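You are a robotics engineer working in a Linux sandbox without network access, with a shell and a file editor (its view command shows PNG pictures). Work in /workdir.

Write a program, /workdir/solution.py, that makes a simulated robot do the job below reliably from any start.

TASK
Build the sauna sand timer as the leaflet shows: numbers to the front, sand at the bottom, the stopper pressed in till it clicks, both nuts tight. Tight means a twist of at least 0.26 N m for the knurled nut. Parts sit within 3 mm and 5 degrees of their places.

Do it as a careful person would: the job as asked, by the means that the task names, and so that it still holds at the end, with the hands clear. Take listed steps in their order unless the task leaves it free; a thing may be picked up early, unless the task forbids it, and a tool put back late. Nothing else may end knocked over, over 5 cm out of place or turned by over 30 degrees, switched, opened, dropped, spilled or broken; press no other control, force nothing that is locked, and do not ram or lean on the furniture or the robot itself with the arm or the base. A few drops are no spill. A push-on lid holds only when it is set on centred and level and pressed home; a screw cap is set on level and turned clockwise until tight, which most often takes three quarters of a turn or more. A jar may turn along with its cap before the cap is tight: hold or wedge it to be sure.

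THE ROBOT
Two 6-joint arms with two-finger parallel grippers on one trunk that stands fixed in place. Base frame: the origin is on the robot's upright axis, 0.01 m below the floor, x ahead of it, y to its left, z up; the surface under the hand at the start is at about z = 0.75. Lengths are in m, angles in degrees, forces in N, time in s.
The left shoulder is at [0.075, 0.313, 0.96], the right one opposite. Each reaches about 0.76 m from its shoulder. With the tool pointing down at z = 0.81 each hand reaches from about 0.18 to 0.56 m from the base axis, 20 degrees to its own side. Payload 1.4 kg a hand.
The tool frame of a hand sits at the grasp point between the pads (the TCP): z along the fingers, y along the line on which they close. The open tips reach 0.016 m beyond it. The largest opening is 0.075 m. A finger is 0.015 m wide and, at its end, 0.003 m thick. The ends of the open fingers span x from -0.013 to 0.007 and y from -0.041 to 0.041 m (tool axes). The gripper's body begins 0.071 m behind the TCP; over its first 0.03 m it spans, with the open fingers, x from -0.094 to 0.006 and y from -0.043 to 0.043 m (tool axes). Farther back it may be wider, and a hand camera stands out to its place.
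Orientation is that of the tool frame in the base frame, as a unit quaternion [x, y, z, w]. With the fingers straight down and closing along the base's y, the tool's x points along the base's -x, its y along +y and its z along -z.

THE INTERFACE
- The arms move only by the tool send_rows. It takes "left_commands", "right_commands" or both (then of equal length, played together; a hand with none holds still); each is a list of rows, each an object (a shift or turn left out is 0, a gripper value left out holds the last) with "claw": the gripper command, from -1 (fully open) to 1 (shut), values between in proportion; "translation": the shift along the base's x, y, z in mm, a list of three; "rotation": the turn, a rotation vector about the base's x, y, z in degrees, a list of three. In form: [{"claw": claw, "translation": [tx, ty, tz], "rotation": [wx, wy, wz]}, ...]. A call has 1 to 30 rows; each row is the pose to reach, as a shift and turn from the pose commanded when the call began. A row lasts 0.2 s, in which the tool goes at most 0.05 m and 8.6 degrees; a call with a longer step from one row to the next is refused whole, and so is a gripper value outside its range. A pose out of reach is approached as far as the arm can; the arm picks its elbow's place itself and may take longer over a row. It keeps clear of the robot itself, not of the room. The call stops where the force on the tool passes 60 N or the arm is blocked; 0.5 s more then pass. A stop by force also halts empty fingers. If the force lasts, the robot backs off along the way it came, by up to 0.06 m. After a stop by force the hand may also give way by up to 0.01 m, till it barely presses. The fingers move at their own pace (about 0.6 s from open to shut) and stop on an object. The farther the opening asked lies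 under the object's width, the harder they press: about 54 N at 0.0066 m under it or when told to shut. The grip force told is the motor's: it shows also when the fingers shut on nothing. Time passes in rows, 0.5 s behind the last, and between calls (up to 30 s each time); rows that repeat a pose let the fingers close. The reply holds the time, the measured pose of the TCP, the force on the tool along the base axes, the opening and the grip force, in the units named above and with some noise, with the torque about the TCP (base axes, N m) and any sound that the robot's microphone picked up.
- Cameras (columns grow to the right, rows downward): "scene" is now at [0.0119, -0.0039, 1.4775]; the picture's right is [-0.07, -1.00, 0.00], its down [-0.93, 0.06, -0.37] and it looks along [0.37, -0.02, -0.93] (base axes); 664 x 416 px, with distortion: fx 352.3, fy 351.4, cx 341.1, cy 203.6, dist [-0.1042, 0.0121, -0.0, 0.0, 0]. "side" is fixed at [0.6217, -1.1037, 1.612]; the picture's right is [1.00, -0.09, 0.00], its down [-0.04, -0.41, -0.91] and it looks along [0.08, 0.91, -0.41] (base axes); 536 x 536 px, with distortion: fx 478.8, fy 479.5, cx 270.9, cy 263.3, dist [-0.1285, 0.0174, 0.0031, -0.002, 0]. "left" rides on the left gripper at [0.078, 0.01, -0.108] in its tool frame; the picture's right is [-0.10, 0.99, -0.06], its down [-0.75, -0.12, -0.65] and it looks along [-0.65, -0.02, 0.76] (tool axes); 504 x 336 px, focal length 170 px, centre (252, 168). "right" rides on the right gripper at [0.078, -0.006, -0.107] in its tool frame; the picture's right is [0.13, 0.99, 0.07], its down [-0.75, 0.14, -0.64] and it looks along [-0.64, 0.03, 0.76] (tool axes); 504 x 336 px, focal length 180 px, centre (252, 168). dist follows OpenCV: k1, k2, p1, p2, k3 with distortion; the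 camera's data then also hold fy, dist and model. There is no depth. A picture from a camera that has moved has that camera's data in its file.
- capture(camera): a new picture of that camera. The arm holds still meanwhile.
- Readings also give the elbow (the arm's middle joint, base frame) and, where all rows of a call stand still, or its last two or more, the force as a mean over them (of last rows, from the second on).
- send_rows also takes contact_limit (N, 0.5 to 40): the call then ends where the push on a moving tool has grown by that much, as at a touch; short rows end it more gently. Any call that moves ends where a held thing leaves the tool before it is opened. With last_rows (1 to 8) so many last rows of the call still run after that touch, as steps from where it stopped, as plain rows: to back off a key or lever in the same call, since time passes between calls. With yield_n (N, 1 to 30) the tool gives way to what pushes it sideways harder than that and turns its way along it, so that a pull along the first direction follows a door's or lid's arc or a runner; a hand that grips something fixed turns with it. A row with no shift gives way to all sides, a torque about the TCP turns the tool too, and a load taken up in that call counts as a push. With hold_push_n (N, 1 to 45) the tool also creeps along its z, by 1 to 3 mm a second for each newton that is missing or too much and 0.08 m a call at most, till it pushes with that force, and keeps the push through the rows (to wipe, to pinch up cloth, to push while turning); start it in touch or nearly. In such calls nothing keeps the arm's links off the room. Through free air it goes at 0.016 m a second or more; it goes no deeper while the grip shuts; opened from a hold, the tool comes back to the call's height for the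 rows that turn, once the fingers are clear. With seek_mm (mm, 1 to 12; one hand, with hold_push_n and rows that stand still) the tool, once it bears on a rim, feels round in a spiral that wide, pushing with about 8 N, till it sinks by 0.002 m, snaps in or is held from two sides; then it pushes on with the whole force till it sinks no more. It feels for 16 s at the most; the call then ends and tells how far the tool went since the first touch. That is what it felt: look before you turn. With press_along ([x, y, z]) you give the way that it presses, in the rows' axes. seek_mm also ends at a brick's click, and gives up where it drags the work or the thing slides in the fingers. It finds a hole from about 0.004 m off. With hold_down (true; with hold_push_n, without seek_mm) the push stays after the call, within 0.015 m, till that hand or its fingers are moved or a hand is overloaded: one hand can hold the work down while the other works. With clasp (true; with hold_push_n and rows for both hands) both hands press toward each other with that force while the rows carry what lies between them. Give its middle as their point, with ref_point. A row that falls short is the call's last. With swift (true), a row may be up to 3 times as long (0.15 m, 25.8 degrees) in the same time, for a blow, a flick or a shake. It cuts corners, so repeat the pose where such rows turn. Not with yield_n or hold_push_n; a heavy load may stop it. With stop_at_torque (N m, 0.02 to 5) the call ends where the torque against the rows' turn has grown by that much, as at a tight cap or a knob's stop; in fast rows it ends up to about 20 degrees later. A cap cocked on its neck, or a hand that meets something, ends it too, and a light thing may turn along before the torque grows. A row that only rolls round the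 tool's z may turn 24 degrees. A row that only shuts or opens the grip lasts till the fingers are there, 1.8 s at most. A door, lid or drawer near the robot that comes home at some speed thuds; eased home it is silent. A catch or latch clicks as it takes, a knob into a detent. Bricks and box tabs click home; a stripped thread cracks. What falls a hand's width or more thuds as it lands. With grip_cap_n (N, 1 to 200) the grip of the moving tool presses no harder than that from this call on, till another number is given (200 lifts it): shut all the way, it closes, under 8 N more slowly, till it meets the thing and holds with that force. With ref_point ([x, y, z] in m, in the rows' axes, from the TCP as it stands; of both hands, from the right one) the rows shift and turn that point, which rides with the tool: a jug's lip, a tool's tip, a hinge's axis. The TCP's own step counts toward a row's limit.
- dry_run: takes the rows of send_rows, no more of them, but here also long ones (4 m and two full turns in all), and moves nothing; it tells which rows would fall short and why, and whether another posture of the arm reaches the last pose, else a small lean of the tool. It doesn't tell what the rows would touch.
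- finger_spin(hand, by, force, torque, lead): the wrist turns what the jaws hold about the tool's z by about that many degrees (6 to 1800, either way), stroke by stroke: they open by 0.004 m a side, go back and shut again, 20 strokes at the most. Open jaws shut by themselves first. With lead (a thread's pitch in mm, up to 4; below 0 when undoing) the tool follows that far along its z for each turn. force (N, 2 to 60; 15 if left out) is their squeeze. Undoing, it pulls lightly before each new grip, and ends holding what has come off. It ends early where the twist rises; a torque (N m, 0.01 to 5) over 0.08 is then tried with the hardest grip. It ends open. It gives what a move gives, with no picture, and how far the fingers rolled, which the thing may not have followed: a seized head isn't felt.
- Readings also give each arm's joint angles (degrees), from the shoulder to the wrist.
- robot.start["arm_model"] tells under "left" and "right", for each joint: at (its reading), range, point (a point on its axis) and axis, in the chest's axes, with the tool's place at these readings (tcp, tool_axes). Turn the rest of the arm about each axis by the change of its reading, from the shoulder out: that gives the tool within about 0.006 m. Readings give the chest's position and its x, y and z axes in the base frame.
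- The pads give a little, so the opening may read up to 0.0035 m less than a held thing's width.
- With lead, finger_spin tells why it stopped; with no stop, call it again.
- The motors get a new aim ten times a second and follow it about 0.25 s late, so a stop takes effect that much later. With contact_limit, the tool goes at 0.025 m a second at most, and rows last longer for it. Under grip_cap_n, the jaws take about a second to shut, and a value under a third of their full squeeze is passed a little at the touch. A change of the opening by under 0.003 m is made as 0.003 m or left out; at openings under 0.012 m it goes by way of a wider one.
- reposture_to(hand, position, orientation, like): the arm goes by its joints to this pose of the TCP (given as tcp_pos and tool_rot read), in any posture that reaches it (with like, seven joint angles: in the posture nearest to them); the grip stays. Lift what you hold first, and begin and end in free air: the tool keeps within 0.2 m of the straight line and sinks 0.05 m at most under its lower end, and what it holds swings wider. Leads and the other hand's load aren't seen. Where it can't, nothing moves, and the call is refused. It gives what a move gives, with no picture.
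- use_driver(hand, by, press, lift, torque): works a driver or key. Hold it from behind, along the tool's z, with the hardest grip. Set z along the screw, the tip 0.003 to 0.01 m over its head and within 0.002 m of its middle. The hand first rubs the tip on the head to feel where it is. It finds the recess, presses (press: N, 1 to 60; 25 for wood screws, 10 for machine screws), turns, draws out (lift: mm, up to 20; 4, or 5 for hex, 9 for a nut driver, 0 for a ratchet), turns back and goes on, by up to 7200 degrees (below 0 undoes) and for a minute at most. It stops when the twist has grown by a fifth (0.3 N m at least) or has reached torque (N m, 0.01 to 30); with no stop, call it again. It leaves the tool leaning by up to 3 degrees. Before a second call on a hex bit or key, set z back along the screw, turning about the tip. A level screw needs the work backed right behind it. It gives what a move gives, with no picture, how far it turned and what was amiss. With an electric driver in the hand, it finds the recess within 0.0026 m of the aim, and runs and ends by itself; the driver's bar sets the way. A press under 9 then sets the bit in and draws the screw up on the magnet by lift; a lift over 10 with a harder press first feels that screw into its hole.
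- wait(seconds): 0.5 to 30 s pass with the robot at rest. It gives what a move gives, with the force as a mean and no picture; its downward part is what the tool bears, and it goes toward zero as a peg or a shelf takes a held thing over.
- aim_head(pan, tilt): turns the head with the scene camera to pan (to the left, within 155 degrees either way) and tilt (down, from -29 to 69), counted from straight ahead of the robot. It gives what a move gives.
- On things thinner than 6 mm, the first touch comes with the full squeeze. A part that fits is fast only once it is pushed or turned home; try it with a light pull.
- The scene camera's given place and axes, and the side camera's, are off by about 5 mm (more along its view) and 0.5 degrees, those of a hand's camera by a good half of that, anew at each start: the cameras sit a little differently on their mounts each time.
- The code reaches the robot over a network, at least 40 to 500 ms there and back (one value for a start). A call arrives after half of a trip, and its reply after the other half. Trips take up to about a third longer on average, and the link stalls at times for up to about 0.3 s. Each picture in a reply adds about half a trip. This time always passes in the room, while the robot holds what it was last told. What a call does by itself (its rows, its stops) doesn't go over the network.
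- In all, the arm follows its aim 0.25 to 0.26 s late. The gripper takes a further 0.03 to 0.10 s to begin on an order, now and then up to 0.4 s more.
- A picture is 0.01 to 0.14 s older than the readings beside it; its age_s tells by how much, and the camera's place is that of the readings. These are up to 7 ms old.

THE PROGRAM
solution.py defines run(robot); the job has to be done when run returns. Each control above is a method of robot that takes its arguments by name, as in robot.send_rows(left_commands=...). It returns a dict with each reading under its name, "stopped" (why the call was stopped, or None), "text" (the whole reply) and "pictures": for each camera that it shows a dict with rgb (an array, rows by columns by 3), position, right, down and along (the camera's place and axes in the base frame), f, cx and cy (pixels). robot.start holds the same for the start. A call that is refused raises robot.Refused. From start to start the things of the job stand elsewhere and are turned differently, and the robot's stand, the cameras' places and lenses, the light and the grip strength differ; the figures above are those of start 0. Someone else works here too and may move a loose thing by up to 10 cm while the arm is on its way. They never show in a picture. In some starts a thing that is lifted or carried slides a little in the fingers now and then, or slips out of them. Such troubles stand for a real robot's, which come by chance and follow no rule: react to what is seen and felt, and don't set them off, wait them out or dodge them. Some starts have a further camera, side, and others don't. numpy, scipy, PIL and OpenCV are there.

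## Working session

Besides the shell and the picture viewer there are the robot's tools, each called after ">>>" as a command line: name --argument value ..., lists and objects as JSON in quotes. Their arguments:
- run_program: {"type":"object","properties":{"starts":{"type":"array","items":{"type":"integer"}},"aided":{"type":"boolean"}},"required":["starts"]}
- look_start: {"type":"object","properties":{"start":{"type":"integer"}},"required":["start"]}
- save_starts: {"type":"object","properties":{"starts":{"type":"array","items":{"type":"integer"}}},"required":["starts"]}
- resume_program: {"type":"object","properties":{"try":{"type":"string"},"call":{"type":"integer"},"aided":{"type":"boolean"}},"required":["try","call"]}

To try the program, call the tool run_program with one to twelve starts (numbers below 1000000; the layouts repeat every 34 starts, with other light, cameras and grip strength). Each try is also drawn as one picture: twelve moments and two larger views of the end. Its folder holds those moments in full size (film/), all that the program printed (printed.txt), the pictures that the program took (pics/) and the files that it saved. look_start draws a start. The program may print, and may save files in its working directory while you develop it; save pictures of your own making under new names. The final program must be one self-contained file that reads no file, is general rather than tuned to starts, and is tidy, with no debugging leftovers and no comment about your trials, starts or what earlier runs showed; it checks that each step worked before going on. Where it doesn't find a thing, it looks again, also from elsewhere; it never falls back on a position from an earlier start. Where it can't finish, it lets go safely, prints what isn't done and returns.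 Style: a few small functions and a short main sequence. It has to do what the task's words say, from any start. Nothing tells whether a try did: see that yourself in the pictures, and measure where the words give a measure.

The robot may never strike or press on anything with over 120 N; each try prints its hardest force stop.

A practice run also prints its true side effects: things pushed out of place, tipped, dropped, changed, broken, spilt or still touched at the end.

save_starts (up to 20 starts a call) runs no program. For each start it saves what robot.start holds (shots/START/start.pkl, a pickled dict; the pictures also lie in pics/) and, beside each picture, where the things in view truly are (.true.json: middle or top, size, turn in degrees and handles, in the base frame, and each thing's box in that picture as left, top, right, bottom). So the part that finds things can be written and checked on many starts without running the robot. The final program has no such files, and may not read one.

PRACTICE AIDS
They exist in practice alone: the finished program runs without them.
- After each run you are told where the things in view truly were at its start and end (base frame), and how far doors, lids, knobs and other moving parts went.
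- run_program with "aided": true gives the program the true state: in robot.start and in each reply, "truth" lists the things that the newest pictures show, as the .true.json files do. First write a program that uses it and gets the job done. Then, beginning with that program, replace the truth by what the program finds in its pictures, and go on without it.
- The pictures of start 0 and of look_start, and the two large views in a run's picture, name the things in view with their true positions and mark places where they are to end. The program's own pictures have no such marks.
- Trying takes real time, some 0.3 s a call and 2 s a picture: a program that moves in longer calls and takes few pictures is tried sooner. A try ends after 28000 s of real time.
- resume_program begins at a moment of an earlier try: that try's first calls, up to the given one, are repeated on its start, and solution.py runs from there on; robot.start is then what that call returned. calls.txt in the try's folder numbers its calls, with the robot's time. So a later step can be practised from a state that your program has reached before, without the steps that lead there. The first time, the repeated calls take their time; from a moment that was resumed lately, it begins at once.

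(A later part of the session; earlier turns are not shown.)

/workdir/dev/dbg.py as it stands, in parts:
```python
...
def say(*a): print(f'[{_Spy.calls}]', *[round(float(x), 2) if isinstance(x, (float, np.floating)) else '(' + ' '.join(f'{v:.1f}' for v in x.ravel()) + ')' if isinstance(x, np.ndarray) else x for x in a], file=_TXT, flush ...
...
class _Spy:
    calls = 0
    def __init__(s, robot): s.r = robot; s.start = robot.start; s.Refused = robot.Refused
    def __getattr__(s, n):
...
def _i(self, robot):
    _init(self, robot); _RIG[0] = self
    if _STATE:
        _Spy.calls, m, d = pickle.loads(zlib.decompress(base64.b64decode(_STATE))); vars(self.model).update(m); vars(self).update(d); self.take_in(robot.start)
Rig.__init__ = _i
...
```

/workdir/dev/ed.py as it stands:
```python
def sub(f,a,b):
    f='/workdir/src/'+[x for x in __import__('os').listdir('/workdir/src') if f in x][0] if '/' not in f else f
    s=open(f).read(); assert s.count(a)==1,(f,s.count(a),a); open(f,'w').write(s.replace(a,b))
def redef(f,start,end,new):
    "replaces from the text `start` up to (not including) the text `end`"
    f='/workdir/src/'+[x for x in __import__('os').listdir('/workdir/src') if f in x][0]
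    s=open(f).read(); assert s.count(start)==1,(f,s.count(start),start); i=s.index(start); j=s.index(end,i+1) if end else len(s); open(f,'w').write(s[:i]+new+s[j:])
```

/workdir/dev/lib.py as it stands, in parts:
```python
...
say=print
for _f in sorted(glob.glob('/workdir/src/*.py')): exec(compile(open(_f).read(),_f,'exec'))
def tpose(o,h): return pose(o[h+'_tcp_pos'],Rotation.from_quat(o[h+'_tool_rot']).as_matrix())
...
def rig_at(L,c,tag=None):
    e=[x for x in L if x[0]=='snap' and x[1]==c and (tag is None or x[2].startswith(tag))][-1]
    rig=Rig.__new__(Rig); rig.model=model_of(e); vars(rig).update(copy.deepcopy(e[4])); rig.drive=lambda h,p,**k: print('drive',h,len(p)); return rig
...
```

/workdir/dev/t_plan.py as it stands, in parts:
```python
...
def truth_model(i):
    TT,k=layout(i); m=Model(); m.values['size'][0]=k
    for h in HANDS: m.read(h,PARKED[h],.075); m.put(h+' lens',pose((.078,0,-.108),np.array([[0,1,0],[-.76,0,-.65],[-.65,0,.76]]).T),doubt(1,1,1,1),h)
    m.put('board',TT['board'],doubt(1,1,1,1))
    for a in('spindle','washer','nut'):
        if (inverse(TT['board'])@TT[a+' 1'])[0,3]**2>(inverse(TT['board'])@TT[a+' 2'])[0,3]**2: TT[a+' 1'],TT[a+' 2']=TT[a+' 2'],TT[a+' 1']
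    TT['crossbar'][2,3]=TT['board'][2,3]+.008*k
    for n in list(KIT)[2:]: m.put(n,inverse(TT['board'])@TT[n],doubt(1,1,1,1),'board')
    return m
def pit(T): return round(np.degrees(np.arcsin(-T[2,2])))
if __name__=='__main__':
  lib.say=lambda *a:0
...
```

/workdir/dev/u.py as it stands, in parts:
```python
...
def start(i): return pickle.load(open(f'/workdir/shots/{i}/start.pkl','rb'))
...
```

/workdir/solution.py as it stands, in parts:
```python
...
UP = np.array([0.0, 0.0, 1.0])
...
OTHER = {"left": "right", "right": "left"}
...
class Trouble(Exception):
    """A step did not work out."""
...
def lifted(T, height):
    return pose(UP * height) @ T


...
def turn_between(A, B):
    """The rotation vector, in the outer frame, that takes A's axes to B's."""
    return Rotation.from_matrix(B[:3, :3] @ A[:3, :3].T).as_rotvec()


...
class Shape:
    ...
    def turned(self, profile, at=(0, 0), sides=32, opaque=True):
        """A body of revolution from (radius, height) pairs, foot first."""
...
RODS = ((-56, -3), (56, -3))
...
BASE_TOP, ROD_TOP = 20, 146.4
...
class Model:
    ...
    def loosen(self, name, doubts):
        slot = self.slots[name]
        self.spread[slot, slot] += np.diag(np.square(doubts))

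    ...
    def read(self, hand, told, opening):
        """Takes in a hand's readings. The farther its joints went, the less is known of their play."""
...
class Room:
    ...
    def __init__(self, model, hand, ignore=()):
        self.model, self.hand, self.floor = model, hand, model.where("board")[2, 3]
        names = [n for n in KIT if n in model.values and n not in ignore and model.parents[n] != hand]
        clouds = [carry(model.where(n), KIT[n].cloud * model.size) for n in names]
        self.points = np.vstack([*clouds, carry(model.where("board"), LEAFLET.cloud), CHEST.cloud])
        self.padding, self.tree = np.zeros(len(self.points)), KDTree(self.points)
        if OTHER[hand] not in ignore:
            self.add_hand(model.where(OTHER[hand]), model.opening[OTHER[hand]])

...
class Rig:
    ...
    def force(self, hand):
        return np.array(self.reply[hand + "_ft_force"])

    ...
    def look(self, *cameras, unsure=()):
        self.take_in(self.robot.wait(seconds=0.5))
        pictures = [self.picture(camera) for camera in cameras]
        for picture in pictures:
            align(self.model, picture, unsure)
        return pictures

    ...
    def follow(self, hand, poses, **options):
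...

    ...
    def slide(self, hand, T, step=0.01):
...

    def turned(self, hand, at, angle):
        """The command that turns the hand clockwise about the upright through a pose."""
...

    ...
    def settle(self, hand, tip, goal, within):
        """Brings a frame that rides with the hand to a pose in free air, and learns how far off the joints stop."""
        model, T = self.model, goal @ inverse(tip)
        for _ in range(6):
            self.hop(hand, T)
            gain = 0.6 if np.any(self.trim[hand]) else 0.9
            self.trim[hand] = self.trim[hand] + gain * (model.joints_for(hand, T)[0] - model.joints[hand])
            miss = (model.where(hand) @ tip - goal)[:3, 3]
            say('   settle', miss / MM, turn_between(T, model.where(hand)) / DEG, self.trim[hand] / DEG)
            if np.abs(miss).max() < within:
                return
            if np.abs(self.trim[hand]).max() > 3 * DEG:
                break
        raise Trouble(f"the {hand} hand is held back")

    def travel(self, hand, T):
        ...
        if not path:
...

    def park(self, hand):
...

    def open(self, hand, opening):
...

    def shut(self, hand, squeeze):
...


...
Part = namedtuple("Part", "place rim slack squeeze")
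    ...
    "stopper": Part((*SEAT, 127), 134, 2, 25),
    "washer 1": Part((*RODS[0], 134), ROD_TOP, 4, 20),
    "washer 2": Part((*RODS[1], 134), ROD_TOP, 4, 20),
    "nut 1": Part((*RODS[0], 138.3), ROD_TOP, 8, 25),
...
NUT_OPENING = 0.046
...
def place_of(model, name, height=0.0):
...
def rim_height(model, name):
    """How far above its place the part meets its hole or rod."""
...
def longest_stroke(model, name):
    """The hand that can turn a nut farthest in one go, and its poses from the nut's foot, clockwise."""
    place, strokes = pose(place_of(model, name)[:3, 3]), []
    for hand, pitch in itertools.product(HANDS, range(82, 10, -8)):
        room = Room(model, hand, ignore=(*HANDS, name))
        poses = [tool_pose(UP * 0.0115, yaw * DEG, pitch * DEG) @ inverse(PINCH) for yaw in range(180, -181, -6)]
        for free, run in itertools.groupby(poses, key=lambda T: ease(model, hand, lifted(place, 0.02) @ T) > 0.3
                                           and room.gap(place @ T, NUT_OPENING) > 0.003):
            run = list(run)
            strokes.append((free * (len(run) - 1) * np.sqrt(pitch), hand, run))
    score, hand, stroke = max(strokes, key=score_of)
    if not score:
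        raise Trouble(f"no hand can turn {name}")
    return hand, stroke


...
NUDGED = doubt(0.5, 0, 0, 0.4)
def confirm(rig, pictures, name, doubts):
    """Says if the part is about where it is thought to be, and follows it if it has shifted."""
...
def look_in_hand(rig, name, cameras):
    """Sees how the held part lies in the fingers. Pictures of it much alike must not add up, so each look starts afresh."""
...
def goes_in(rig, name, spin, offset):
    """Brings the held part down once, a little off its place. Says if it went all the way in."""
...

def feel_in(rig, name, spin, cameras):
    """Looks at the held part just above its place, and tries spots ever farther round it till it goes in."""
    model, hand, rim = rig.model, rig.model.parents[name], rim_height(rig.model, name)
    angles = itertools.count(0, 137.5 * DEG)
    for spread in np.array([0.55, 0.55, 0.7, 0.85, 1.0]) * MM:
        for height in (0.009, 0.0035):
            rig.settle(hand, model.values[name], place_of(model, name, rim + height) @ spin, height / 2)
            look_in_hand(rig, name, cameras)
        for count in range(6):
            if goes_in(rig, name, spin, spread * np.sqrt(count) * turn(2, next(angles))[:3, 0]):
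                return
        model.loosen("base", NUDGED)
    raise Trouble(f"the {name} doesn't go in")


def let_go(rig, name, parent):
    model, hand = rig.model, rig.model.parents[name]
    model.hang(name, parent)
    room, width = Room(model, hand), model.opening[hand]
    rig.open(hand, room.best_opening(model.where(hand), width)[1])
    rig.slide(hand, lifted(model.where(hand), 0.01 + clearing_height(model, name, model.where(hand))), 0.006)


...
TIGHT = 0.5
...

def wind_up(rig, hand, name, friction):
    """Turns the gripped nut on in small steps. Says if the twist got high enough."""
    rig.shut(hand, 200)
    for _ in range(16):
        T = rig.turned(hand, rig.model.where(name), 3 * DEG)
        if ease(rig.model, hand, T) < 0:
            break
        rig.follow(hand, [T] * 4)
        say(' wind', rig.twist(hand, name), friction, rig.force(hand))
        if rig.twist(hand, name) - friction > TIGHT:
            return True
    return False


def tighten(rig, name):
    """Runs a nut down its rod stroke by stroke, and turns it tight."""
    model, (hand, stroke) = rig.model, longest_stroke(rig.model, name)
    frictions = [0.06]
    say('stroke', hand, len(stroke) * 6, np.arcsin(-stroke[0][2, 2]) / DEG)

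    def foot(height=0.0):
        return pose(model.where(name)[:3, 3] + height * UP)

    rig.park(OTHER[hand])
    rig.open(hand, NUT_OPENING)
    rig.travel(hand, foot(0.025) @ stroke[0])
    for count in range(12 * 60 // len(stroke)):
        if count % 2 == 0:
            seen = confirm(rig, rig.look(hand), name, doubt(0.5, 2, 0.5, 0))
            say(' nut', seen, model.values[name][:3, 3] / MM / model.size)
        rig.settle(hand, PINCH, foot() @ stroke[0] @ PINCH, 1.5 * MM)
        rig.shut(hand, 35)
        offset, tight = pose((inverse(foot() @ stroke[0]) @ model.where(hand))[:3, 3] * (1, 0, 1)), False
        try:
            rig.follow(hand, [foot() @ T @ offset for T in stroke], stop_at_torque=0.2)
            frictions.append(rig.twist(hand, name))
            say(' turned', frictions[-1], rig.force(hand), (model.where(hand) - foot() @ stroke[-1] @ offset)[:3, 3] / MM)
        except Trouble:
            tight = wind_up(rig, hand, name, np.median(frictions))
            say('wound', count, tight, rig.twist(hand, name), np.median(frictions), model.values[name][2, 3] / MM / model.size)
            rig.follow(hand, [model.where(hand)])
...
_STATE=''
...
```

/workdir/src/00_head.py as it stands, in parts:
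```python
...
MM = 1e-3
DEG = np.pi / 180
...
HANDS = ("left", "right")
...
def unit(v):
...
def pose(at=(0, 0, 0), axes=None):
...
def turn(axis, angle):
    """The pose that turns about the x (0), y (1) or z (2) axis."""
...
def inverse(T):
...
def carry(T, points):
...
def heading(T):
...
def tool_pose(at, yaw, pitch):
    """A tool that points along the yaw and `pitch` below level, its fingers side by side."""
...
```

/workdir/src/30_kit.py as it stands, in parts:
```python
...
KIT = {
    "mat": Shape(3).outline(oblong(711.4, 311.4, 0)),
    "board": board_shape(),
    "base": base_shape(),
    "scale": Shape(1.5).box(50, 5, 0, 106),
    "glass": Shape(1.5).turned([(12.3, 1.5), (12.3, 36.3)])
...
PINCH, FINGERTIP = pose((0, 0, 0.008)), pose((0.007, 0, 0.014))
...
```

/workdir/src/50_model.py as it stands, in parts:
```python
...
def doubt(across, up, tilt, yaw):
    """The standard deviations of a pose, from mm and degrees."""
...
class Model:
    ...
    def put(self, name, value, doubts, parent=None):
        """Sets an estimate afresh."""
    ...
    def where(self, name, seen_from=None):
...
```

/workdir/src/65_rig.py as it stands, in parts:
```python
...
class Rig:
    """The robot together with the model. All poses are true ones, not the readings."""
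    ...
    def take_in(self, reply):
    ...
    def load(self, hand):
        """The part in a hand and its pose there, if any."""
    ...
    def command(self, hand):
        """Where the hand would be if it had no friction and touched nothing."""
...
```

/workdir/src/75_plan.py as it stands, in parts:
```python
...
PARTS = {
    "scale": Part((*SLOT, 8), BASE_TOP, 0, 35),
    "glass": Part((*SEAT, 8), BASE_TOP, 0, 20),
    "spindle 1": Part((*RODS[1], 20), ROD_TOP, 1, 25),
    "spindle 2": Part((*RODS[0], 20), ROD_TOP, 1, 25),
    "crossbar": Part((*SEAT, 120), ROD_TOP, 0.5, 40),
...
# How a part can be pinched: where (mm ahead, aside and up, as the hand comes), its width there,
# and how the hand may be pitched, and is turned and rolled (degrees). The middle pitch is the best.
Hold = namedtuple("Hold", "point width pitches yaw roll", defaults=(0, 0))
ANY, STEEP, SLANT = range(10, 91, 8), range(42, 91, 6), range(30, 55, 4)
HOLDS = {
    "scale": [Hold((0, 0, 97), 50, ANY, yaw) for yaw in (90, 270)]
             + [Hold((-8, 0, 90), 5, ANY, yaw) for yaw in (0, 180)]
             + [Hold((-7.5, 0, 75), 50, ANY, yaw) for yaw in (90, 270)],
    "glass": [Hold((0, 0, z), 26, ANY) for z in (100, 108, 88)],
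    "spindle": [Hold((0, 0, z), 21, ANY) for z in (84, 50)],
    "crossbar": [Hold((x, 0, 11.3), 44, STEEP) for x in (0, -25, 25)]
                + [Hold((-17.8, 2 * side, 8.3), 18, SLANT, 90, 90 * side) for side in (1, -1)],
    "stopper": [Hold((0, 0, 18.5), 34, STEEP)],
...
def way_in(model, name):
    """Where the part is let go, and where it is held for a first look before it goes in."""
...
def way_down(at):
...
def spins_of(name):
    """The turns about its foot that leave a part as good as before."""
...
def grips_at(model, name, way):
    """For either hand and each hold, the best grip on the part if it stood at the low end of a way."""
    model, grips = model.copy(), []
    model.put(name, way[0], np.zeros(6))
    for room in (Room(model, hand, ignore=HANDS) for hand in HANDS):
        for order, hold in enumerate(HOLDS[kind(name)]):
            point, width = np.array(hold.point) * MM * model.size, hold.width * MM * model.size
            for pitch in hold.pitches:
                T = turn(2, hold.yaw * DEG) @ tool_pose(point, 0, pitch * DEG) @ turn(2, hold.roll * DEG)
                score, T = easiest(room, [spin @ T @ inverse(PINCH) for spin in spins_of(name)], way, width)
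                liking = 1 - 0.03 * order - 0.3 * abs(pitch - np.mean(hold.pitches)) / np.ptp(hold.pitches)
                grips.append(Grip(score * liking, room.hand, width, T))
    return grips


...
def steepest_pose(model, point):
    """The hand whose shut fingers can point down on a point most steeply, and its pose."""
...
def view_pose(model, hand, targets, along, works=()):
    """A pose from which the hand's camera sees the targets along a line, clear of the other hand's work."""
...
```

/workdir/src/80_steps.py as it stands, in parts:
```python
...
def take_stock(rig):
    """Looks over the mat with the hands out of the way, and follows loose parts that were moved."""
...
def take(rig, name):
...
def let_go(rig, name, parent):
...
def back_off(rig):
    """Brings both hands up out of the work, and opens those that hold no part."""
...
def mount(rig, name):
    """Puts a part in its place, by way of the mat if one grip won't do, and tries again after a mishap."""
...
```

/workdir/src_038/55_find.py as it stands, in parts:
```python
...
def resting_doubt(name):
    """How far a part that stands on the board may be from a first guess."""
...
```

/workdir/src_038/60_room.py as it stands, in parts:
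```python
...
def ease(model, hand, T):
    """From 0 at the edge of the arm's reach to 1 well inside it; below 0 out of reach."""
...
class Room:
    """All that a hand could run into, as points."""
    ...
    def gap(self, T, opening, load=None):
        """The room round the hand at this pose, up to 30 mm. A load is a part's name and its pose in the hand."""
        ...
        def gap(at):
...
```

```bash
cd /workdir/dev; export OMP_NUM_THREADS=1 OPENBLAS_NUM_THREADS=1; tail -n 3 /tmp/plan_odd.txt; cat > t_cb.py <<'E'
from t_plan import *
def table(m):
    n='crossbar'; a=grips_at(m,n,way_down(m.where(n))); b=grips_at(m,n,way_in(m,n)); i=0; out=['','']
    for h in HANDS:
        for hold in HOLDS[n]:
            for k,g in enumerate((a,b)): out[k]+=''.join('.' if x.score<=0 else str(min(9,int(x.score*10))) for x in g[i:i+len(hold.pitches)])+' '
            i+=len(hold.pitches)
        out=[o+'| ' for o in out]
    for o,t in zip(out,('crossbar','base')): print('  ',o,m.where(t)[:2,3].round(3),round(heading(m.where(t))/DEG+90+90)%180-90)
if __name__=='__main__':
  for s in sys.argv[1:]:
    if '_' in s: m=rig_at(load(s),238).model
    else:
        m=truth_model(int(s))
        for n in list(PARTS)[:4]: m.put(n,pose(np.array(PARTS[n].place)*MM*m.size),doubt(1,1,1,1),'base')
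    print(s); table(m)
E
python t_cb.py 040_start1 1 5 7 9 14 0 3 12 15 25 27
```

```text
27 sc:l29/50>-200,81>r82/18 gl:l96/50 sp:l100/50 sp:l99/50 cr:r27/48>-100,0>l78/48 st:l96/60[l66] wa:l84/42 wa:r87/48 nu:l92/54[l66,150] nu:r83/42[l42,132] 26s
29 sc:l59/50 gl:l96/50 sp:l99/50 sp:l99/50 cr:r68/42 st:r96/60[l66] wa:r88/48 wa:r100/66 nu:l96/60[l66,156] nu:r98/66[r50,156] 9s
31 sc:l28/50>-241,102>r80/18 gl:l92/42 sp:r100/50 sp:l93/42 cr:r84/54 st:r100/66[r66] wa:r96/60 wa:r99/66 nu:r92/54[r42,132] nu:r100/66[r74,156] 23s
040_start1
   ......... ......... ......... ....... ....... | ......... ......... ......... ....... ....... |  [ 0.626 -0.281] 5
   ......... 0........ ......... 23431.. ....... | 0........ 0........ ......... 1111000 2357777 |  [ 0.544 -0.048] 5
1
   ......... ......... ......... ....... ....... | ......... ......... ......... .....44 .....44 |  [ 0.635 -0.281] 5
   ......... 1........ ......... 24431.. ....... | ......... ......... ......... 2334332 2357777 |  [ 0.554 -0.046] 5
5
   ......... ......... ......... ....... ....... | 78840.... .8874.... 7741..... .....44 ....... |  [ 0.607 -0.2  ] 55
   31....... 420...... 2........ 2457777 ....... | ......... 0........ ......... 0...... 2357775 |  [0.534 0.019] 2
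7
   ......... ......... ......... ....... ....... | 751...... 7740..... 52....... ......0 ....... |  [ 0.649 -0.25 ] 51
   ......... ......... ......... 24442.. ....... | ......... ......... ......... 1233322 2357777 |  [ 0.565 -0.031] 5
9
   ......... ......... ......... ....... ....... | ......... ......... ......... ......2 ......3 |  [ 0.649 -0.185] -11
   741...... 7530..... 52....... 2457777 ....... | ......... ......... ......... 11110.. 2357742 |  [0.547 0.06 ] 9
14
   ......... ......... ......... ....... ....... | 20....... 210...... 1........ ....... ....... |  [ 0.628 -0.262] -22
   2........ 40....... ......... 23320.. ....... | 0........ 0........ 0........ 2345554 2357776 |  [ 0.54  -0.057] 7
0
   ......... ......... 0........ ....... ....... | ......... ......... 0010....0 .....44 .....44 |  [ 0.554 -0.121] 32
   788974... 7788862.. 778741..0 2457877 0...... | 0........ 1........ ......... ....... 2357530 |  [0.489 0.095] 6
3
   ......... .4....... ......... ....... ....... | ......... ......... ......... ......4 ......4 |  [ 0.566 -0.108] 33
   4310..... 3321..... 321...... 2457777 2345554 | ......... 1........ ......... ....... 110.... |  [0.527 0.097] -4
12
   ......... ......... ......... ....... ....... | ......... ......... ......... .....44 .....44 |  [ 0.634 -0.139] 12
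   741...... 7530..... 52....... 2457777 ....... | ......... ......... ......... 11100.. 2357741 |  [0.546 0.062] 9
15
   10....... ......... 1........ ....... ....... | 12331...0 ....00... 5431....1 ......4 ......1 |  [ 0.56  -0.116] 41
   788999950 778899873 77889862. 2457777 ....... | 41....... 530...... 2........ ....... 2356763 |  [0.46  0.106] 8
25
   ......... ......... ......... ....... ....... | .33335555 .22333455 233565555 ......4 ......4 |  [ 0.542 -0.19 ] 20
   ......... ......... ......... 2457777 2456665 | 62....... 751...... 3........ ....... 234320. |  [0.542 0.023] -12
27
   ......... ......... ......... ....... ....... | 7862..... 78852.... 763...... ....... ......3 |  [ 0.607 -0.148] -29
   77520.... 77642.... 7531..... 2457777 000.... | ......... ......... ......... ....... 235530. |  [0.532 0.089] 4
```

```bash
cd /workdir/dev; export OMP_NUM_THREADS=1 OPENBLAS_NUM_THREADS=1; python - <<'E'
from ed import *
sub('plan','''# and how the hand may be pitched, and is turned and rolled (degrees). The middle pitch is the best.
Hold = namedtuple("Hold", "point width pitches yaw roll", defaults=(0, 0))
ANY, STEEP, SLANT = range(10, 91, 8), range(42, 91, 6), range(30, 55, 4)''','''# and how the hand may be pitched, and is turned and canted (degrees). The middle pitch is the best.
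Hold = namedtuple("Hold", "point width pitches yaw cant", defaults=(0, 0))
ANY, STEEP = range(10, 91, 8), range(42, 91, 6)''')
sub('plan','''                + [Hold((-17.8, 2 * side, 8.3), 18, SLANT, 90, 90 * side) for side in (1, -1)],''','''                + [Hold((0, 0, 8), 46, STEEP, 0, cant) for cant in (18, -18, 28, -28)],''')
sub('plan','''T = turn(2, hold.yaw * DEG) @ tool_pose(point, 0, pitch * DEG) @ turn(2, hold.roll * DEG)''','''T = turn(2, hold.yaw * DEG) @ pose(point) @ turn(0, hold.cant * DEG) @ turn(1, (90 + pitch) * DEG)''')
E
python t_cb.py 040_start1 1 5 7 9 14 0 3 12 15 25 27 4 6 22 32 33
```

```text
040_start1
   ......... ......... ......... ......... ......... ......... ......... | ......... ......... ......... ......... ......... ......... ......... |  [ 0.626 -0.281] 5
   ......... 0........ ......... 7630..... ......... 445430... ......... | 0........ 0........ ......... ........0 67788631. ........0 344556765 |  [ 0.544 -0.048] 5
1
   ......... ......... ......... ......... ......... ......... ......... | ......... ......... ......... ......4.. ......3.. ......... ......... |  [ 0.635 -0.281] 5
   ......... 1........ ......... 7741..... ......... 445541... ......... | ......... ......... ......... ......013 67787420. .......12 344556764 |  [ 0.554 -0.046] 5
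5
   ......... ......... ......... ......... ......... ......... ......... | 78840.... .8874.... 7741..... ......3.. ......... ......... ......... |  [ 0.607 -0.2  ] 55
   31....... 420...... 2........ 7788740.. ......... 445566741 ......... | ......... 0........ ......... ......... 677520... ......... 34456641. |  [0.534 0.019] 2
7
   ......... ......... ......... ......... ......... ......... ......... | 751...... 7740..... 52....... ......... ......... ......... ......... |  [ 0.649 -0.25 ] 51
   ......... ......... ......... 7630..... ......... 445430... ......... | ......... ......... ......... ........1 665420... .......02 344566631 |  [ 0.565 -0.031] 5
9
   ......... ......... ......... ......... ......... ......... ......... | ......... ......... ......... ......... ......... ......... ......... |  [ 0.649 -0.185] -11
   741...... 7530..... 52....... 7788852.. ......... 445567751 ......... | ......... ......... ......... ......... 320...... ......... 344431... |  [0.547 0.06 ] 9
14
   ......... ......... ......... ......... ......... ......... ......... | 20....... 210...... 1........ ......... ......... ......... ......... |  [ 0.628 -0.262] -22
   2........ 40....... ......... 7763..... ......... 445541... ......... | 0........ 0........ 0........ ......134 677888631 ......133 344566766 |  [ 0.54  -0.057] 7
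0
   ......... ......... 0........ ......... ......... ......... ......... | ......... ......... 0010....0 ......6.. ......5.. ......... ......... |  [ 0.554 -0.121] 32
   788974... 7788862.. 778741..0 777888877 2........ 445566776 ......... | 0........ 1........ ......... ......... 67630.... ......... 3445530.. |  [0.489 0.095] 6
3
   ......... .4....... ......... ......... ......... ......... ......... | ......... ......... ......... ......... ......... ......... ......... |  [ 0.566 -0.108] 33
   4310..... 3321..... 321...... 777888876 ......134 435567776 ......134 | ......... 1........ ......... ......... 652...... ......... 34441.... |  [0.527 0.097] -4
12
   ......... ......... ......... ......... ......... ......... ......... | ......... ......... ......... ......0.. ......0.. ......... ......... |  [ 0.634 -0.139] 12
   741...... 7530..... 52....... 7788862.. ......... 445566752 ......... | ......... ......... ......... ......... 320...... ......... 344431... |  [0.546 0.062] 9
15
   10....... ......... 1........ ......... ......... ......... ......... | 12331...0 ....00... 5431....1 ......... ......... ......... ......... |  [ 0.56  -0.116] 41
   788999950 778899873 77889862. 778888877 4430..... 445567776 0........ | 41....... 530...... 2........ ......... 677741... ......... 34456641. |  [0.46  0.106] 8
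25
   ......... ......... ......... ......... ......... ......... ......... | .33335555 .22333455 233565555 ......... ......... ......... ......... |  [ 0.542 -0.19 ] 20
   ......... ......... ......... 77776421. ......134 435566775 .....0245 | 62....... 751...... 3........ ......... 67762.... ......... 3445630.. |  [0.542 0.023] -12
27
   ......... ......... ......... ......... ......... ......... ......... | 7862..... 78852.... 763...... ......... ......... ......... ......... |  [ 0.607 -0.148] -29
   77520.... 77642.... 7531..... 777888863 ......... 445566776 ......... | ......... ......... ......... ......... 642...... ......... 344430... |  [0.532 0.089] 4
4
   ......... ......... ......... ......... ......... ......... ......... | ......... ......... ......... ......... ......... ......... ......... |  [ 0.6   -0.211] 3
   42....... 530...... 30....... 7788841.. ......... 445567741 ......... | ......... ......... ......... ......... 67531.... ......... 34456420. |  [0.545 0.032] 4
6
   ......... ......... ......... ......... ......... ......... ......... | ......... ......... ......... ......... ......... ......... ......... |  [ 0.645 -0.241] 26
   0........ 2........ ......... 7741..... ......... 445530... ......... | ......... ......... ......... ........1 554321... .....0245 344566742 |  [ 0.564 -0.03 ] 10
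22
   ......... ......... ......... ......... ......... ......... ......... | 78752.... 778642... 77520...1 ......... ......6.. ......... ......... |  [ 0.595 -0.316] -31
   ......... ......... ......... ......... ......... 3210..... ......... | 0........ 1........ ......... ......... 677742... ......... 344556630 |  [ 0.577 -0.076] -7
32
   ......... ......... ......... ......... ......... ......... ......... | 223332112 122222211 333321122 ......6.. ......6.. ......... ......... |  [ 0.571 -0.269] -5
   ......... ......... ......... 76531.... ......... 44556541. ........0 | 752...... 7741..... 630...... ......... 6778852.. ......... 344566741 |  [ 0.538 -0.037] -9
33
   ......... ......... ......... ......... ......... ......... ......... | 76420.... 77531.... 6420....0 ......... ......... ......... ......... |  [ 0.575 -0.126] -9
   7889985.. 78889972. 7788952.. 778888877 431...... 445567776 0........ | 31....... 52....... 2........ ......... 677852... ......... 34456652. |  [0.47  0.085] 8
```

```bash
cd /workdir/dev; export OMP_NUM_THREADS=1 OPENBLAS_NUM_THREADS=1; cat > t_cb2.py <<'E'
from t_cb import *
import lib
HOLDS['crossbar']=[Hold((x,-l*np.sin(c*DEG),7+l*np.cos(c*DEG)),46,STEEP,0,c) for x,l,c in ((0,4,18),(0,4,-18),(0,1,26),(0,1,-26),(-50,4,18),(-50,4,-18))]
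for s in sys.argv[1:]:
    if '_' in s: m=rig_at(load(s),238).model
    else:
        m=truth_model(int(s))
        for n in list(PARTS)[:4]: m.put(n,pose(np.array(PARTS[n].place)*MM*m.size),doubt(1,1,1,1),'base')
    print(s, m.values['crossbar'][:3,3], m.values['crossbar'][:3,2]); table(m)
    o=''
    for h in HANDS:
      for hold in HOLDS['crossbar']:
        for p in hold.pitches:
            T=pose(np.array(hold.point)*MM*m.size)@turn(0,hold.cant*DEG)@turn(1,(90+p)*DEG)@inverse(PINCH)
            e=max(min(ease(m,h,w@sp@T) for w in way_down(m.where('crossbar'))) for sp in spins_of('crossbar')); o+='.' if e<=0 else str(min(9,int(e*10)))
        o+=' '
      o+='| '
    print('  ',o,'reach')
E
python t_cb2.py 040_start1 1 5 7 9 14 3 12 6 22
```

```text
040_start1 [0.2389 0.0958 0.0068] [ 0.0031 -0.      1.    ]
   ......... ......... ......... ......... ......... ......... | ..5677765 ..2345665 ......... ......... .......33 ...001222 |  [ 0.626 -0.281] 5
   8740..... ......... 55753.... ......... 677630... ......... | ........0 78889641. ........0 465788875 ......... 667787753 |  [ 0.544 -0.048] 5
   ......... ......... ......... ......... ......... ......... | 467899987 .03467888 899999999 489999999 024678998 ...135677 |  reach
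1 [0.2409 0.0927 0.0078] [0. 0. 1.]
   ......... ......... ......... ......... ......... ......... | .23466554 ..1245555 ......... ......... .......32 ....11223 |  [ 0.635 -0.281] 5
   8851..... ......... 557640... ......... 677741... ......... | ......013 78887530. .......13 465788864 ......... 667787542 |  [ 0.554 -0.046] 5
   ......... ......... ......... ......... ......... ......... | 135666665 ..1345666 999999999 159999999 .02456666 ....13456 |  reach
5 [0.2219 0.0972 0.0077] [0. 0. 1.]
   ......... ......... ......... ......... ......... ......... | .7789940. ......... ......... ......... .66788773 ..0...... |  [ 0.607 -0.2  ] 55
   7889740.. ......... 557789730 ......... 677888530 ......... | ......... 78853.... ......... 46678630. ......... 6677741.. |  [0.534 0.019] 2
   ......... ......... ......... ......... ......... ......... | 99999950. 4........ 999999960 ......... 999999994 940...... |  reach
7 [0.2255 0.0966 0.0077] [0. 0. 1.]
   ......... ......... ......... ......... ......... ......... | .77861... ......... ......... ......... .6678840. ......... |  [ 0.649 -0.25 ] 51
   8640..... ......... 55753.... ......... 67753.... ......... | ........1 776530... .......12 466787520 ......... 66765320. |  [ 0.565 -0.031] 5
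   ......... ......... ......... ......... ......... ......... | 999961... ......... 9999972.. ......... 99999951. 3........ |  reach
9 [0.2579 0.0925 0.0076] [0. 0. 1.]
   ......... ......... ......... ......... ......... ......... | ........1 .55431... ......... ......... ......... .5555420. |  [ 0.649 -0.185] -11
   7889962.. ......... 557789841 ......... 677888741 ......... | ......... 421...... ......... 465430... ......... 54310.... |  [0.547 0.06 ] 9
   ......... ......... ......... ......... ......... ......... | ........2 987531... ......024 999999630 ......... 99986530. |  reach
14 [0.2143 0.094  0.0075] [0. 0. 1.]
   ......... ......... ......... ......... ......... ......... | ......... ......... ......... ......... ......... .56677763 |  [ 0.628 -0.262] -22
   8863..... ......... 657740... ......... 677851... ......... | ......135 788899642 ......134 466788877 ........1 667787765 |  [ 0.54  -0.057] 7
   ......... ......... ......... ......... ......... ......... | ........0 99999963. ........0 999999996 ......... 999999985 |  reach
3 [0.2018 0.0841 0.0074] [0. 0. 1.]
   ......... ......... ......... ......... .663..... ......... | ..7788987 ...136877 ......... ......... .56677776 ......... |  [ 0.566 -0.108] 33
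   788999986 ......235 556788887 ......135 677888777 .......01 | ......... 762...... ......... 56630.... ......... 67741.... |  [0.527 0.097] -4
   95....... 0........ 972...... ......... 9994..... 94....... | 999999999 ...147999 999999999 ...147999 999999999 .....2579 |  reach
12 [0.2128 0.0869 0.0078] [0. 0. 1.]
   ......... ......... ......... ......... ......... ......... | ......000 ...00000. ......... ......... ......... .....0000 |  [ 0.634 -0.139] 12
   7889962.. ......... 557789841 ......... 677888741 ......... | ......... 420...... ......... 465420... ......... 4431..... |  [0.546 0.062] 9
   ......... ......... ......... ......... ......... ......... | ......000 ...00100. .03578999 467899987 ........0 .....0000 |  reach
6 [0.2219 0.074  0.0074] [0. 0. 1.]
   ......... ......... ......... ......... ......... ......... | ....531.. ......023 ......... ......... .......20 ........0 |  [ 0.645 -0.241] 26
   8851..... ......... 65763.... ......... 677730... ......... | ........1 655421... .....1346 466788641 ......... 45544310. |  [ 0.564 -0.03 ] 10
   ......... ......... ......... ......... ......... ......... | 9998642.. ......024 999999974 ......146 999997531 ........0 |  reach
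22 [0.2362 0.0788 0.008 ] [0. 0. 1.]
   ......... ......... ......... ......... ......... ......... | ......... 677899885 ......... ......... ......... 566788776 |  [ 0.595 -0.316] -31
   ......... ......... 320...... ......... 10....... ......... | ......... 788752... ......... 46578852. ......... 66778631. |  [ 0.577 -0.076] -7
   ......... ......... ......... ......... ......... ......... | ......... 999999996 ......... 999999999 ......... 999999999 |  reach
```

```bash
cd /workdir/dev; export OMP_NUM_THREADS=1 OPENBLAS_NUM_THREADS=1; python - <<'E'
from ed import *
sub('plan','''                + [Hold((0, 0, 8), 46, STEEP, 0, cant) for cant in (18, -18, 28, -28)],''',
'''                + [Hold((x, -1.2 * side, 10.8), 46, STEEP, 0, 18 * side) for x in (0, -50) for side in (1, -1)]
                + [Hold((-2, -17.8 * side, 8.3), 18, (82, 90, 98), 0, 38 * side) for side in (1, -1)],''')
sub('plan','''ROD_TOP, 4, 20),
    "washer 2": Part((*RODS[1], 134), ROD_TOP, 4, 20),''','''ROD_TOP, 5.5, 20),
    "washer 2": Part((*RODS[1], 134), ROD_TOP, 5.5, 20),''')
sub('room','model.where("board")[2, 3]\n','model.where("board")[2, 3] - 1 * MM\n')
redef('steps','def feel_in','def let_go','''def feel_in(rig, name, spin, cameras):
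    """Looks at the held part just above its place, and tries spots ever farther round it till it goes in."""
    model, hand, rim = rig.model, rig.model.parents[name], rim_height(rig.model, name)
    angles = itertools.count(0, 137.5 * DEG)

    def look_at(height):
        rig.settle(hand, model.values[name], place_of(model, name, rim + height) @ spin, height / 2)
        look_in_hand(rig, name, cameras)

    look_at(0.01)
    for spread, height in np.array([(0.55, 4.5), (0.55, 8), (0.7, 6), (0.85, 10), (1.0, 5)]) * MM:
        look_at(height)
        for count in range(6):
            if goes_in(rig, name, spin, spread * np.sqrt(count) * turn(2, next(angles))[:3, 0]):
                return
        model.loosen("base", NUDGED)
    raise Trouble(f"the {name} doesn't go in")


''')
redef('finish','def wind_up',None,'''def wind_up(rig, hand, name, friction):
    """Turns the gripped nut on in small steps for as long as it resists. Says if the twist got high enough."""
    rig.shut(hand, 200)
    for count in range(16):
        T = rig.turned(hand, rig.model.where(name), 3 * DEG)
        if ease(rig.model, hand, T) < 0:
            break
        rig.follow(hand, [T] * 4)
        twist = rig.twist(hand, name) - friction
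        say(' wind', twist, rig.force(hand))
        if twist > TIGHT:
            return True
        if count >= 2 and twist < 0.07:
            break
    return False


def tighten(rig, name):
    """Runs a nut down its rod stroke by stroke, and turns it tight."""
    model, (hand, stroke) = rig.model, longest_stroke(rig.model, name)
    frictions, limit = [0.06], 0.22
    say('stroke', hand, len(stroke) * 8, np.arcsin(-stroke[0][2, 2]) / DEG)

    def foot(height=0.0):
        return pose(model.where(name)[:3, 3] + height * UP)

    rig.park(OTHER[hand])
    rig.open(hand, NUT_OPENING)
    rig.travel(hand, foot(0.025) @ stroke[0])
    for count in range(12 * 45 // len(stroke)):
        if count % 3 == 0:
            seen = confirm(rig, rig.look(hand), name, doubt(0.5, 2, 0.5, 0))
            say(' nut', seen, model.values[name][:3, 3] / MM / model.size)
        rig.settle(hand, PINCH, foot() @ stroke[0] @ PINCH, np.array([1.3, 1.3, 2.5]) * MM)
        rig.shut(hand, 35)
        offset, tight = pose((inverse(foot() @ stroke[0]) @ model.where(hand))[:3, 3] * (1, 0, 1)), False
        try:
            rig.follow(hand, [foot() @ T @ offset for T in stroke], stop_at_torque=limit)
            frictions.append(rig.twist(hand, name))
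            say(' turned', frictions[-1], rig.force(hand), (model.where(hand) - foot() @ stroke[-1] @ offset)[:3, 3] / MM)
        except Trouble:
            tight, limit = wind_up(rig, hand, name, np.median(frictions)), min(0.36, limit + 0.05)
            say('wound', count, tight, rig.twist(hand, name), np.median(frictions), model.values[name][2, 3] / MM / model.size)
            rig.follow(hand, [model.where(hand)])
        rig.open(hand, NUT_OPENING)
        if tight:
            rig.slide(hand, lifted(model.where(hand), 0.035), 0.006)
            return
        reached = np.argmin([np.linalg.norm(turn_between(T, model.where(hand))) for T in stroke])
        rig.follow(hand, [foot(0.007) @ T for T in stroke[reached::-1]])
        model.loosen(name, doubt(0, 0.7, 0, 0))
        model.loosen("base", NUDGED)
    raise Trouble(f"{name} did not get tight")


''')
sub('plan','range(180, -181, -6)','range(180, -181, -8)')
sub('rig','if np.abs(miss).max() < within:','if np.all(np.abs(miss) < within):')
E
cat > build.py <<'E'
# build.py [final] | [extra.py] [resume RUN CALL [RUN CALL ...]]
import sys,glob,pickle,zlib,base64,re
a=sys.argv[1:]; s=''.join(open(f).read() for f in sorted(glob.glob('/workdir/src/*.py')))
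if 'final' in a:
    s=re.sub(r'^ *say\(.*\n','',s,flags=re.M).rstrip()+'\n'
else:
    for f in a:
        if f.endswith('.py'): s+='\n'+open(f).read()
    st={}
    if 'resume' in a:
      r=a[a.index('resume')+1:]
      for run,c in zip(r[::2],r[1::2]):
        L=pickle.load(open(f'/workdir/runs/{run}/log.pkl','rb'))
        e=[x for x in L if x[0]=='snap' and x[1]==int(c) and x[2] not in('send','pic')] or [x for x in L if x[0]=='snap' and x[1]==int(c)]
        clock=[x[4]['clock'] for x in L if x[0]=='call' and x[1]<=int(c) and 'clock' in x[4]][-1]
        st[clock]=base64.b64encode(zlib.compress(pickle.dumps((e[-1][1],e[-1][3],e[-1][4])))).decode(); print('state',e[-1][2],clock); del L
    s+=f'\n_STATE={st!r}\n_TRACE="survey mount take insert press tighten search_for read_scale confirm set_down locate back_off straighten rock inspect".split()\n'+open('/workdir/dev/dbg.py').read()
open('/workdir/solution.py','w').write(s); compile(s,'s','exec')
E
python - <<'E'
from ed import *
sub('/workdir/dev/dbg.py',"base64.b64decode(_STATE)","base64.b64decode(_STATE[min(_STATE, key=lambda c: abs(c - robot.start['clock']))])")
E
sed -n '236,240p' ../runs/040_start1/calls.txt | cut -c1-100; sed -n '630,636p' ../runs/040_start28/calls.txt | cut -c1-100; tail -n 12 ../runs/040_start1/log.txt | cut -c1-100; grep -n -A8 'mount crossbar' ../runs/040_start1/log.txt | cut -c1-100;  python t_cb.py 040_start1 12 9 7; python - <<'E'
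from lib import *
L=load('040_start28')
for e in L:
    if e[0]=='call' and e[1] in(632,633): print(e[2],[k for k in e[4]],[(t['name'],t['centre'],t['tilt']) for t in e[4]['truth']])
E
```

```text
236 531.6 s wait
237 531.9 s capture
238 532.4 s capture
239 538.4 s send_rows
240 540.4 s send_rows
630 1561.3 s send_rows
631 1562.9 s wait
632 1563.5 s capture
633 1564.2 s capture
634 1570.7 s send_rows
635 1571.9 s send_rows
636 1573.4 s send_rows
  File "solution.py", line 1854, in _s
    snap('send'); return _send(self, *a, **k)
                         ~~~~~^^^^^^^^^^^^^^^
  File "solution.py", line 1080, in send
    self.take_in(self.robot.send_rows(**{hand + "_commands": rows}, **options))
                 ~~~~~~~~~~~~~~~~~~~~^^^^^^^^^^^^^^^^^^^^^^^^^^^^^^^^^^^^^^^^^
  File "solution.py", line 1837, in f
    if time.time() - _T0 > 60 * globals().get('MINUTES', 45) or _TROUBLES[0] > globals().get('TROUBL
                                                                                                    
RuntimeError: cap

[256] cpu 68
249:[238] > mount crossbar 11.0 min
250-[243] > take crossbar
251-[243] ! take crossbar no hand can take the crossbar to its place
252-[243] > back_off
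253-[245] > search_for crossbar
254-[248] > confirm crossbar
255-[248] sight crossbar 0.88 0.88 98.81 98.12
256-[248] < confirm crossbar True
257-[248] > take crossbar
040_start1
   ......... ......... ......... ......... ......... ......... ......... ... ... | ......... ......... ......... .35677765 .01356665 .......33 ...001122 34. 34. |  [ 0.626 -0.281] 5
   ......... 0........ ......... 7630..... ......... 677530... ......... 2.. ... | 0........ 0........ ......... ........0 67788631. ......... 667777643 .01 575 |  [ 0.544 -0.048] 5
12
   ......... ......... ......... ......... ......... ......... ......... ... ... | ......... ......... ......... ......000 ...00000. ......... .....0000 343 343 |  [ 0.634 -0.139] 12
   741...... 7530..... 52....... 7788862.. ......... 667788741 ......... 574 ... | ......... ......... ......... ......... 320...... ......... 4421..... ..1 53. |  [0.546 0.062] 9
9
   ......... ......... ......... ......... ......... ......... ......... ... ... | ......... ......... ......... ........1 555431... ......... 56665320. 022 332 |  [ 0.649 -0.185] -11
   741...... 7530..... 52....... 7788852.. ......... 667788741 ......... 574 ... | ......... ......... ......... ......... 320...... ......... 44310.... ..1 53. |  [0.547 0.06 ] 9
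7
   ......... ......... ......... ......... ......... ......... ......... ... ... | 751...... 7740..... 52....... 677851... ......... 66778840. ......... 30. ... |  [ 0.649 -0.25 ] 51
   ......... ......... ......... 7630..... ......... 67752.... ......... 2.. ... | ......... ......... ......... ........1 665420... ......... 66665320. 023 575 |  [ 0.565 -0.031] 5
capture ['stopped', 'text', 'taken', 'truth', 'pictures'] [('minute scale', [0.47, -0.017, 0.814], 4), ('sand glass', [0.452, -0.016, 0.819], 0), ('spindle', [0.454, 0.038, 0.823], 0), ('spindle', [0.449, -0.069, 0.823], 0), ('timer crossbar', [0.451, -0.015, 0.877], 0), ('timer washer', [0.454, 0.038, 0.886], 0), ('timer washer', [0.449, -0.069, 0.886], 0), ('rubber stopper', [0.451, -0.015, 0.887], 0), ('knurled nut', [0.449, -0.069, 0.905], 0), ('knurled nut', [0.454, 0.038, 0.897], 0), ('timer base', [0.454, -0.016, 0.826], 0), ('sand timer kit board', [0.423, -0.014, 0.764], 0), ('timer leaflet', [0.758, 0.007, 0.877], 0)]
capture ['stopped', 'text', 'taken', 'truth', 'pictures'] [('minute scale', [0.47, -0.017, 0.814], 4), ('sand glass', [0.452, -0.016, 0.819], 0), ('spindle', [0.454, 0.038, 0.823], 0), ('spindle', [0.449, -0.069, 0.823], 0), ('timer crossbar', [0.451, -0.015, 0.877], 0), ('timer washer', [0.454, 0.038, 0.886], 0), ('timer washer', [0.449, -0.069, 0.886], 0), ('rubber stopper', [0.451, -0.015, 0.887], 0), ('knurled nut', [0.449, -0.069, 0.905], 0), ('knurled nut', [0.454, 0.038, 0.897], 0), ('timer base', [0.454, -0.016, 0.826], 0), ('sand timer kit board', [0.423, -0.014, 0.764], 0), ('timer leaflet', [0.758, 0.007, 0.877], 0)]
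```

```bash
cd /workdir/dev; export OMP_NUM_THREADS=1 OPENBLAS_NUM_THREADS=1; python - <<'E'
from ed import *
sub('/workdir/dev/dbg.py',"def __init__(s, robot): s.r = robot; s.start = robot.start; s.Refused = robot.Refused","def __init__(s, robot): s.r = robot; s.extra = 'clock' not in robot.start; s.start = robot.wait(seconds=0.5) if s.extra else robot.start; s.Refused = robot.Refused")
sub('/workdir/dev/dbg.py',"vars(self).update(d); self.take_in(robot.start)","vars(self).update(d); self.take_in(robot.start); _Spy.calls += robot.extra")
E
cat > m3.py <<'E'
MINUTES = 75
def tr(rig, *names):
    return [(t['centre'], t['tilt']) + ((t['yaw'],) if 'cross' in n else ()) for n in names for t in rig.reply['truth'] if t['name'] == n]

def rock(rig, way, angle):
    model, base = rig.model, rig.model.where("base")
    along = base[:3, :3] @ unit(np.array([0, way, 0.38]))
    hand, T = steepest_pose(model, carry(base, np.array((0, -45, 118) if way > 0 else (0, 30, 138)) * MM * model.size))
    room = Room(model, hand, ignore=HANDS)
    touch = next(at for at in (pose(way * base[:3, 1] * d * MM) @ T for d in np.arange(0, 40, 0.5)) if room.gap(at, 0) < 0.3 * MM)
    say('rock', hand, way, angle, np.arcsin(-T[2, 2]) / DEG, (touch - T)[:3, 3] / MM)
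    rig.park(OTHER[hand])
    rig.shut(hand, 20)
    ready = pose(-way * base[:3, 1] * 0.007) @ touch
    rig.travel(hand, lifted(ready, 0.012))
    rig.look(hand)
    rig.settle(hand, FINGERTIP, ready @ FINGERTIP, 1.5 * MM)
    start = rig.command(hand)
    for _ in range(20):
        left = angle * DEG * 0.14 - (model.where(hand) - touch)[:3, 3] @ along
        say(' tilt', angle - left / 0.14 / DEG, rig.force(hand), tr(rig, 'timer base', 'minute scale'))
        if left < 0.7 * MM: break
        rig.slide(hand, pose(along * np.clip(0.6 * left, 1.5 * MM, 10 * MM)) @ rig.command(hand), 2 * MM)
    rig.slide(hand, start, 1.5 * MM)
    say('AFTER', way, angle, tr(rig, 'timer base', 'minute scale'))
    return hand

def views(rig):
    model = rig.model
    targets = carry(model.where("scale"), KIT["scale"].corners)
    for hand in HANDS:
        s, T = view_pose(model, hand, targets, model.where("base")[:3, 0])
        say('view', hand, s)
        if s: rig.travel(hand, T)
    rig.look(*HANDS, unsure=['scale'])

def lean(rig):
    (b, _), (s, t) = tr(rig, 'timer base', 'minute scale')
    return (np.array(s) - b) @ rig.model.where('base')[:3, 1] / MM - 20.2 * rig.model.size, t

def run(robot):
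    rig = Rig(robot); model = rig.model
    if model.parents['crossbar'] == 'base':
        views(rig)
        for way, angles in ((1, (3, 4.5, 6, 7.5)), (1, (9, 12)), (-1, (3, 4.5, 6, 7.5)), (-1, (9, 12)), (1, (4, 5, 6, 7, 8))):
            before = lean(rig)
            for angle in angles:
                rock(rig, way, angle)
                say('LEAN', lean(rig))
                if abs(lean(rig)[0] - before[0]) > 2: break
            if angles[0] in (3, 9) and way == 1: views(rig)
        f = rig.open
        def o(*a):
            f(*a); say('LEAN', tr(rig, 'timer base', 'minute scale'))
        Rig.open, g = (lambda s, *a: (g(s, *a), say('LEAN', tr(s, 'timer base', 'minute scale')))), Rig.open
        tighten(rig, 'nut 2')
        say('> end', (time.time() - _T0) / 60)
        return
    holds = list(HOLDS['crossbar'])
    take_stock(rig)
    for part in (holds[7:], holds[5:7], holds[3:5]):
        HOLDS['crossbar'] = part
        try:
            home = model.values['crossbar']
            take(rig, 'crossbar'); hand = model.parents['crossbar']
            say('HELD', tr(rig, 'timer crossbar'), model.opening[hand] / MM)
            T = model.where(hand)
            for i in range(3):
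                rig.slide(hand, pose((-0.03, 0, 0.03)) @ T, 0.03); rig.slide(hand, T, 0.03)
                rig.take_in(rig.robot.wait(seconds=6))
                say('HELD', tr(rig, 'timer crossbar'), model.opening[hand] / MM)
            if part == holds[3:5]:
                return mount(rig, 'crossbar')
            rig.settle(hand, model.values['crossbar'], lifted(model.where('board') @ home, 0.002), 2.5 * MM)
            let_go(rig, 'crossbar', 'board')
            model.put('crossbar', home, resting_doubt('crossbar'), 'board')
        except Trouble as t:
            say('TROUBLE', t); back_off(rig)
            if model.parents['crossbar'] != 'board': return
E
python build.py m3.py resume 040_start1 238 040_start28 633
```

```text
state mount crossbar 531.6
state tighten nut 2 1562.9
```

>>> resume_program --try "040_start1" --call 238 --aided true

```text
start 1: the program ran to its end; ended at 785 s after 108 calls; force stops 0; side effects: none; picture: runs/041_start1/film.png
truly, at the start (base frame, m): minute scale middle [0.584, 0.251, 0.796], turned 95.0 degrees; sand glass middle [0.593, 0.144, 0.801], turned -163.0 degrees; spindle middle [0.456, 0.214, 0.791], turned 103.0 degrees; spindle middle [0.471, 0.124, 0.791], turned -25.0 degrees; timer crossbar middle [0.635, -0.281, 0.757], turned -85.0 degrees; timer washer middle [0.542, -0.286, 0.752], turned -71.0 degrees; timer washer middle [0.548, -0.353, 0.752], turned 90.0 degrees; rubber stopper middle [0.485, -0.227, 0.753], turned -138.0 degrees; knurled nut middle [0.458, -0.275, 0.751], turned 154.0 degrees; knurled nut middle [0.459, -0.386, 0.751], turned 35.0 degrees
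truly, at the end (base frame, m): minute scale middle [0.577, -0.045, 0.802], turned -85.0 degrees; sand glass middle [0.551, -0.047, 0.807], turned 167.0 degrees; spindle middle [0.546, 0.008, 0.811], turned 88.0 degrees; spindle middle [0.554, -0.102, 0.811], turned -54.0 degrees; timer crossbar middle [0.551, -0.047, 0.867], turned -85.0 degrees; timer washer middle [0.542, -0.286, 0.752], turned -71.0 degrees; timer washer middle [0.548, -0.353, 0.752], turned 90.0 degrees; rubber stopper middle [0.486, -0.227, 0.753], turned -138.0 degrees; knurled nut middle [0.458, -0.275, 0.751], turned 154.0 degrees; knurled nut middle [0.459, -0.386, 0.751], turned 35.0 degrees; timer base middle [0.553, -0.047, 0.814], turned -85.0 degrees; sand timer kit board middle [0.521, -0.05, 0.751], turned -85.0 degrees; timer leaflet middle [0.855, 0.002, 0.863], turned -103.0 degrees
```

>>> resume_program --try "040_start28" --call 633 --aided true

```text
start 28: the program ran to its end; ended at 1768 s after 77 calls; force stops 0; side effects: timer stopper is still touched; picture: runs/042_start28/film.png
truly, at the start (base frame, m): minute scale middle [0.522, 0.269, 0.808], turned -91.0 degrees; sand glass middle [0.517, 0.164, 0.813], turned -154.0 degrees; spindle middle [0.4, 0.273, 0.804], turned -122.0 degrees; spindle middle [0.384, 0.189, 0.804], turned -145.0 degrees; timer crossbar middle [0.499, -0.237, 0.77], turned 105.0 degrees; timer washer middle [0.414, -0.243, 0.766], turned -67.0 degrees; timer washer middle [0.41, -0.308, 0.766], turned 87.0 degrees; rubber stopper middle [0.353, -0.109, 0.767], turned 134.0 degrees; knurled nut middle [0.34, -0.256, 0.764], turned -21.0 degrees; knurled nut middle [0.306, -0.313, 0.764], turned -179.0 degrees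; timer base middle [0.455, -0.015, 0.826], turned -93.0 degrees; sand timer kit board middle [0.423, -0.014, 0.764], turned -93.0 degrees
truly, at the end (base frame, m): minute scale middle [0.483, -0.017, 0.814], turned -93.0 degrees; sand glass middle [0.457, -0.016, 0.821], turned -138.0 degrees; spindle middle [0.46, 0.038, 0.825], turned -152.0 degrees; spindle middle [0.455, -0.069, 0.825], turned -175.0 degrees; timer crossbar middle [0.463, -0.015, 0.879], turned -93.0 degrees; timer washer middle [0.465, 0.038, 0.888], turned -45.0 degrees; timer washer middle [0.46, -0.069, 0.888], turned 113.0 degrees; rubber stopper middle [0.463, -0.015, 0.89], turned 133.0 degrees; knurled nut middle [0.462, -0.069, 0.907], turned 9.0 degrees; knurled nut middle [0.466, 0.038, 0.899], turned -123.0 degrees; timer base middle [0.46, -0.015, 0.828], turned -93.0 degrees; sand timer kit board middle [0.423, -0.014, 0.764], turned -93.0 degrees; timer leaflet middle [0.758, 0.007, 0.877], turned -95.0 degrees; sauna pail kit board middle [0.418, -0.013, 0.488], turned -93.0 degrees
 ~~~~~~~~~~^^^^^^^^^^^^^^^^^^^^^^^^^^^^^^^^^^^^^^^^^^^^^^
  File "solution.py", line 1141, in settle
    raise Trouble(f"the {hand} hand is held back")
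<run_path>.Trouble: the right hand is held back
```

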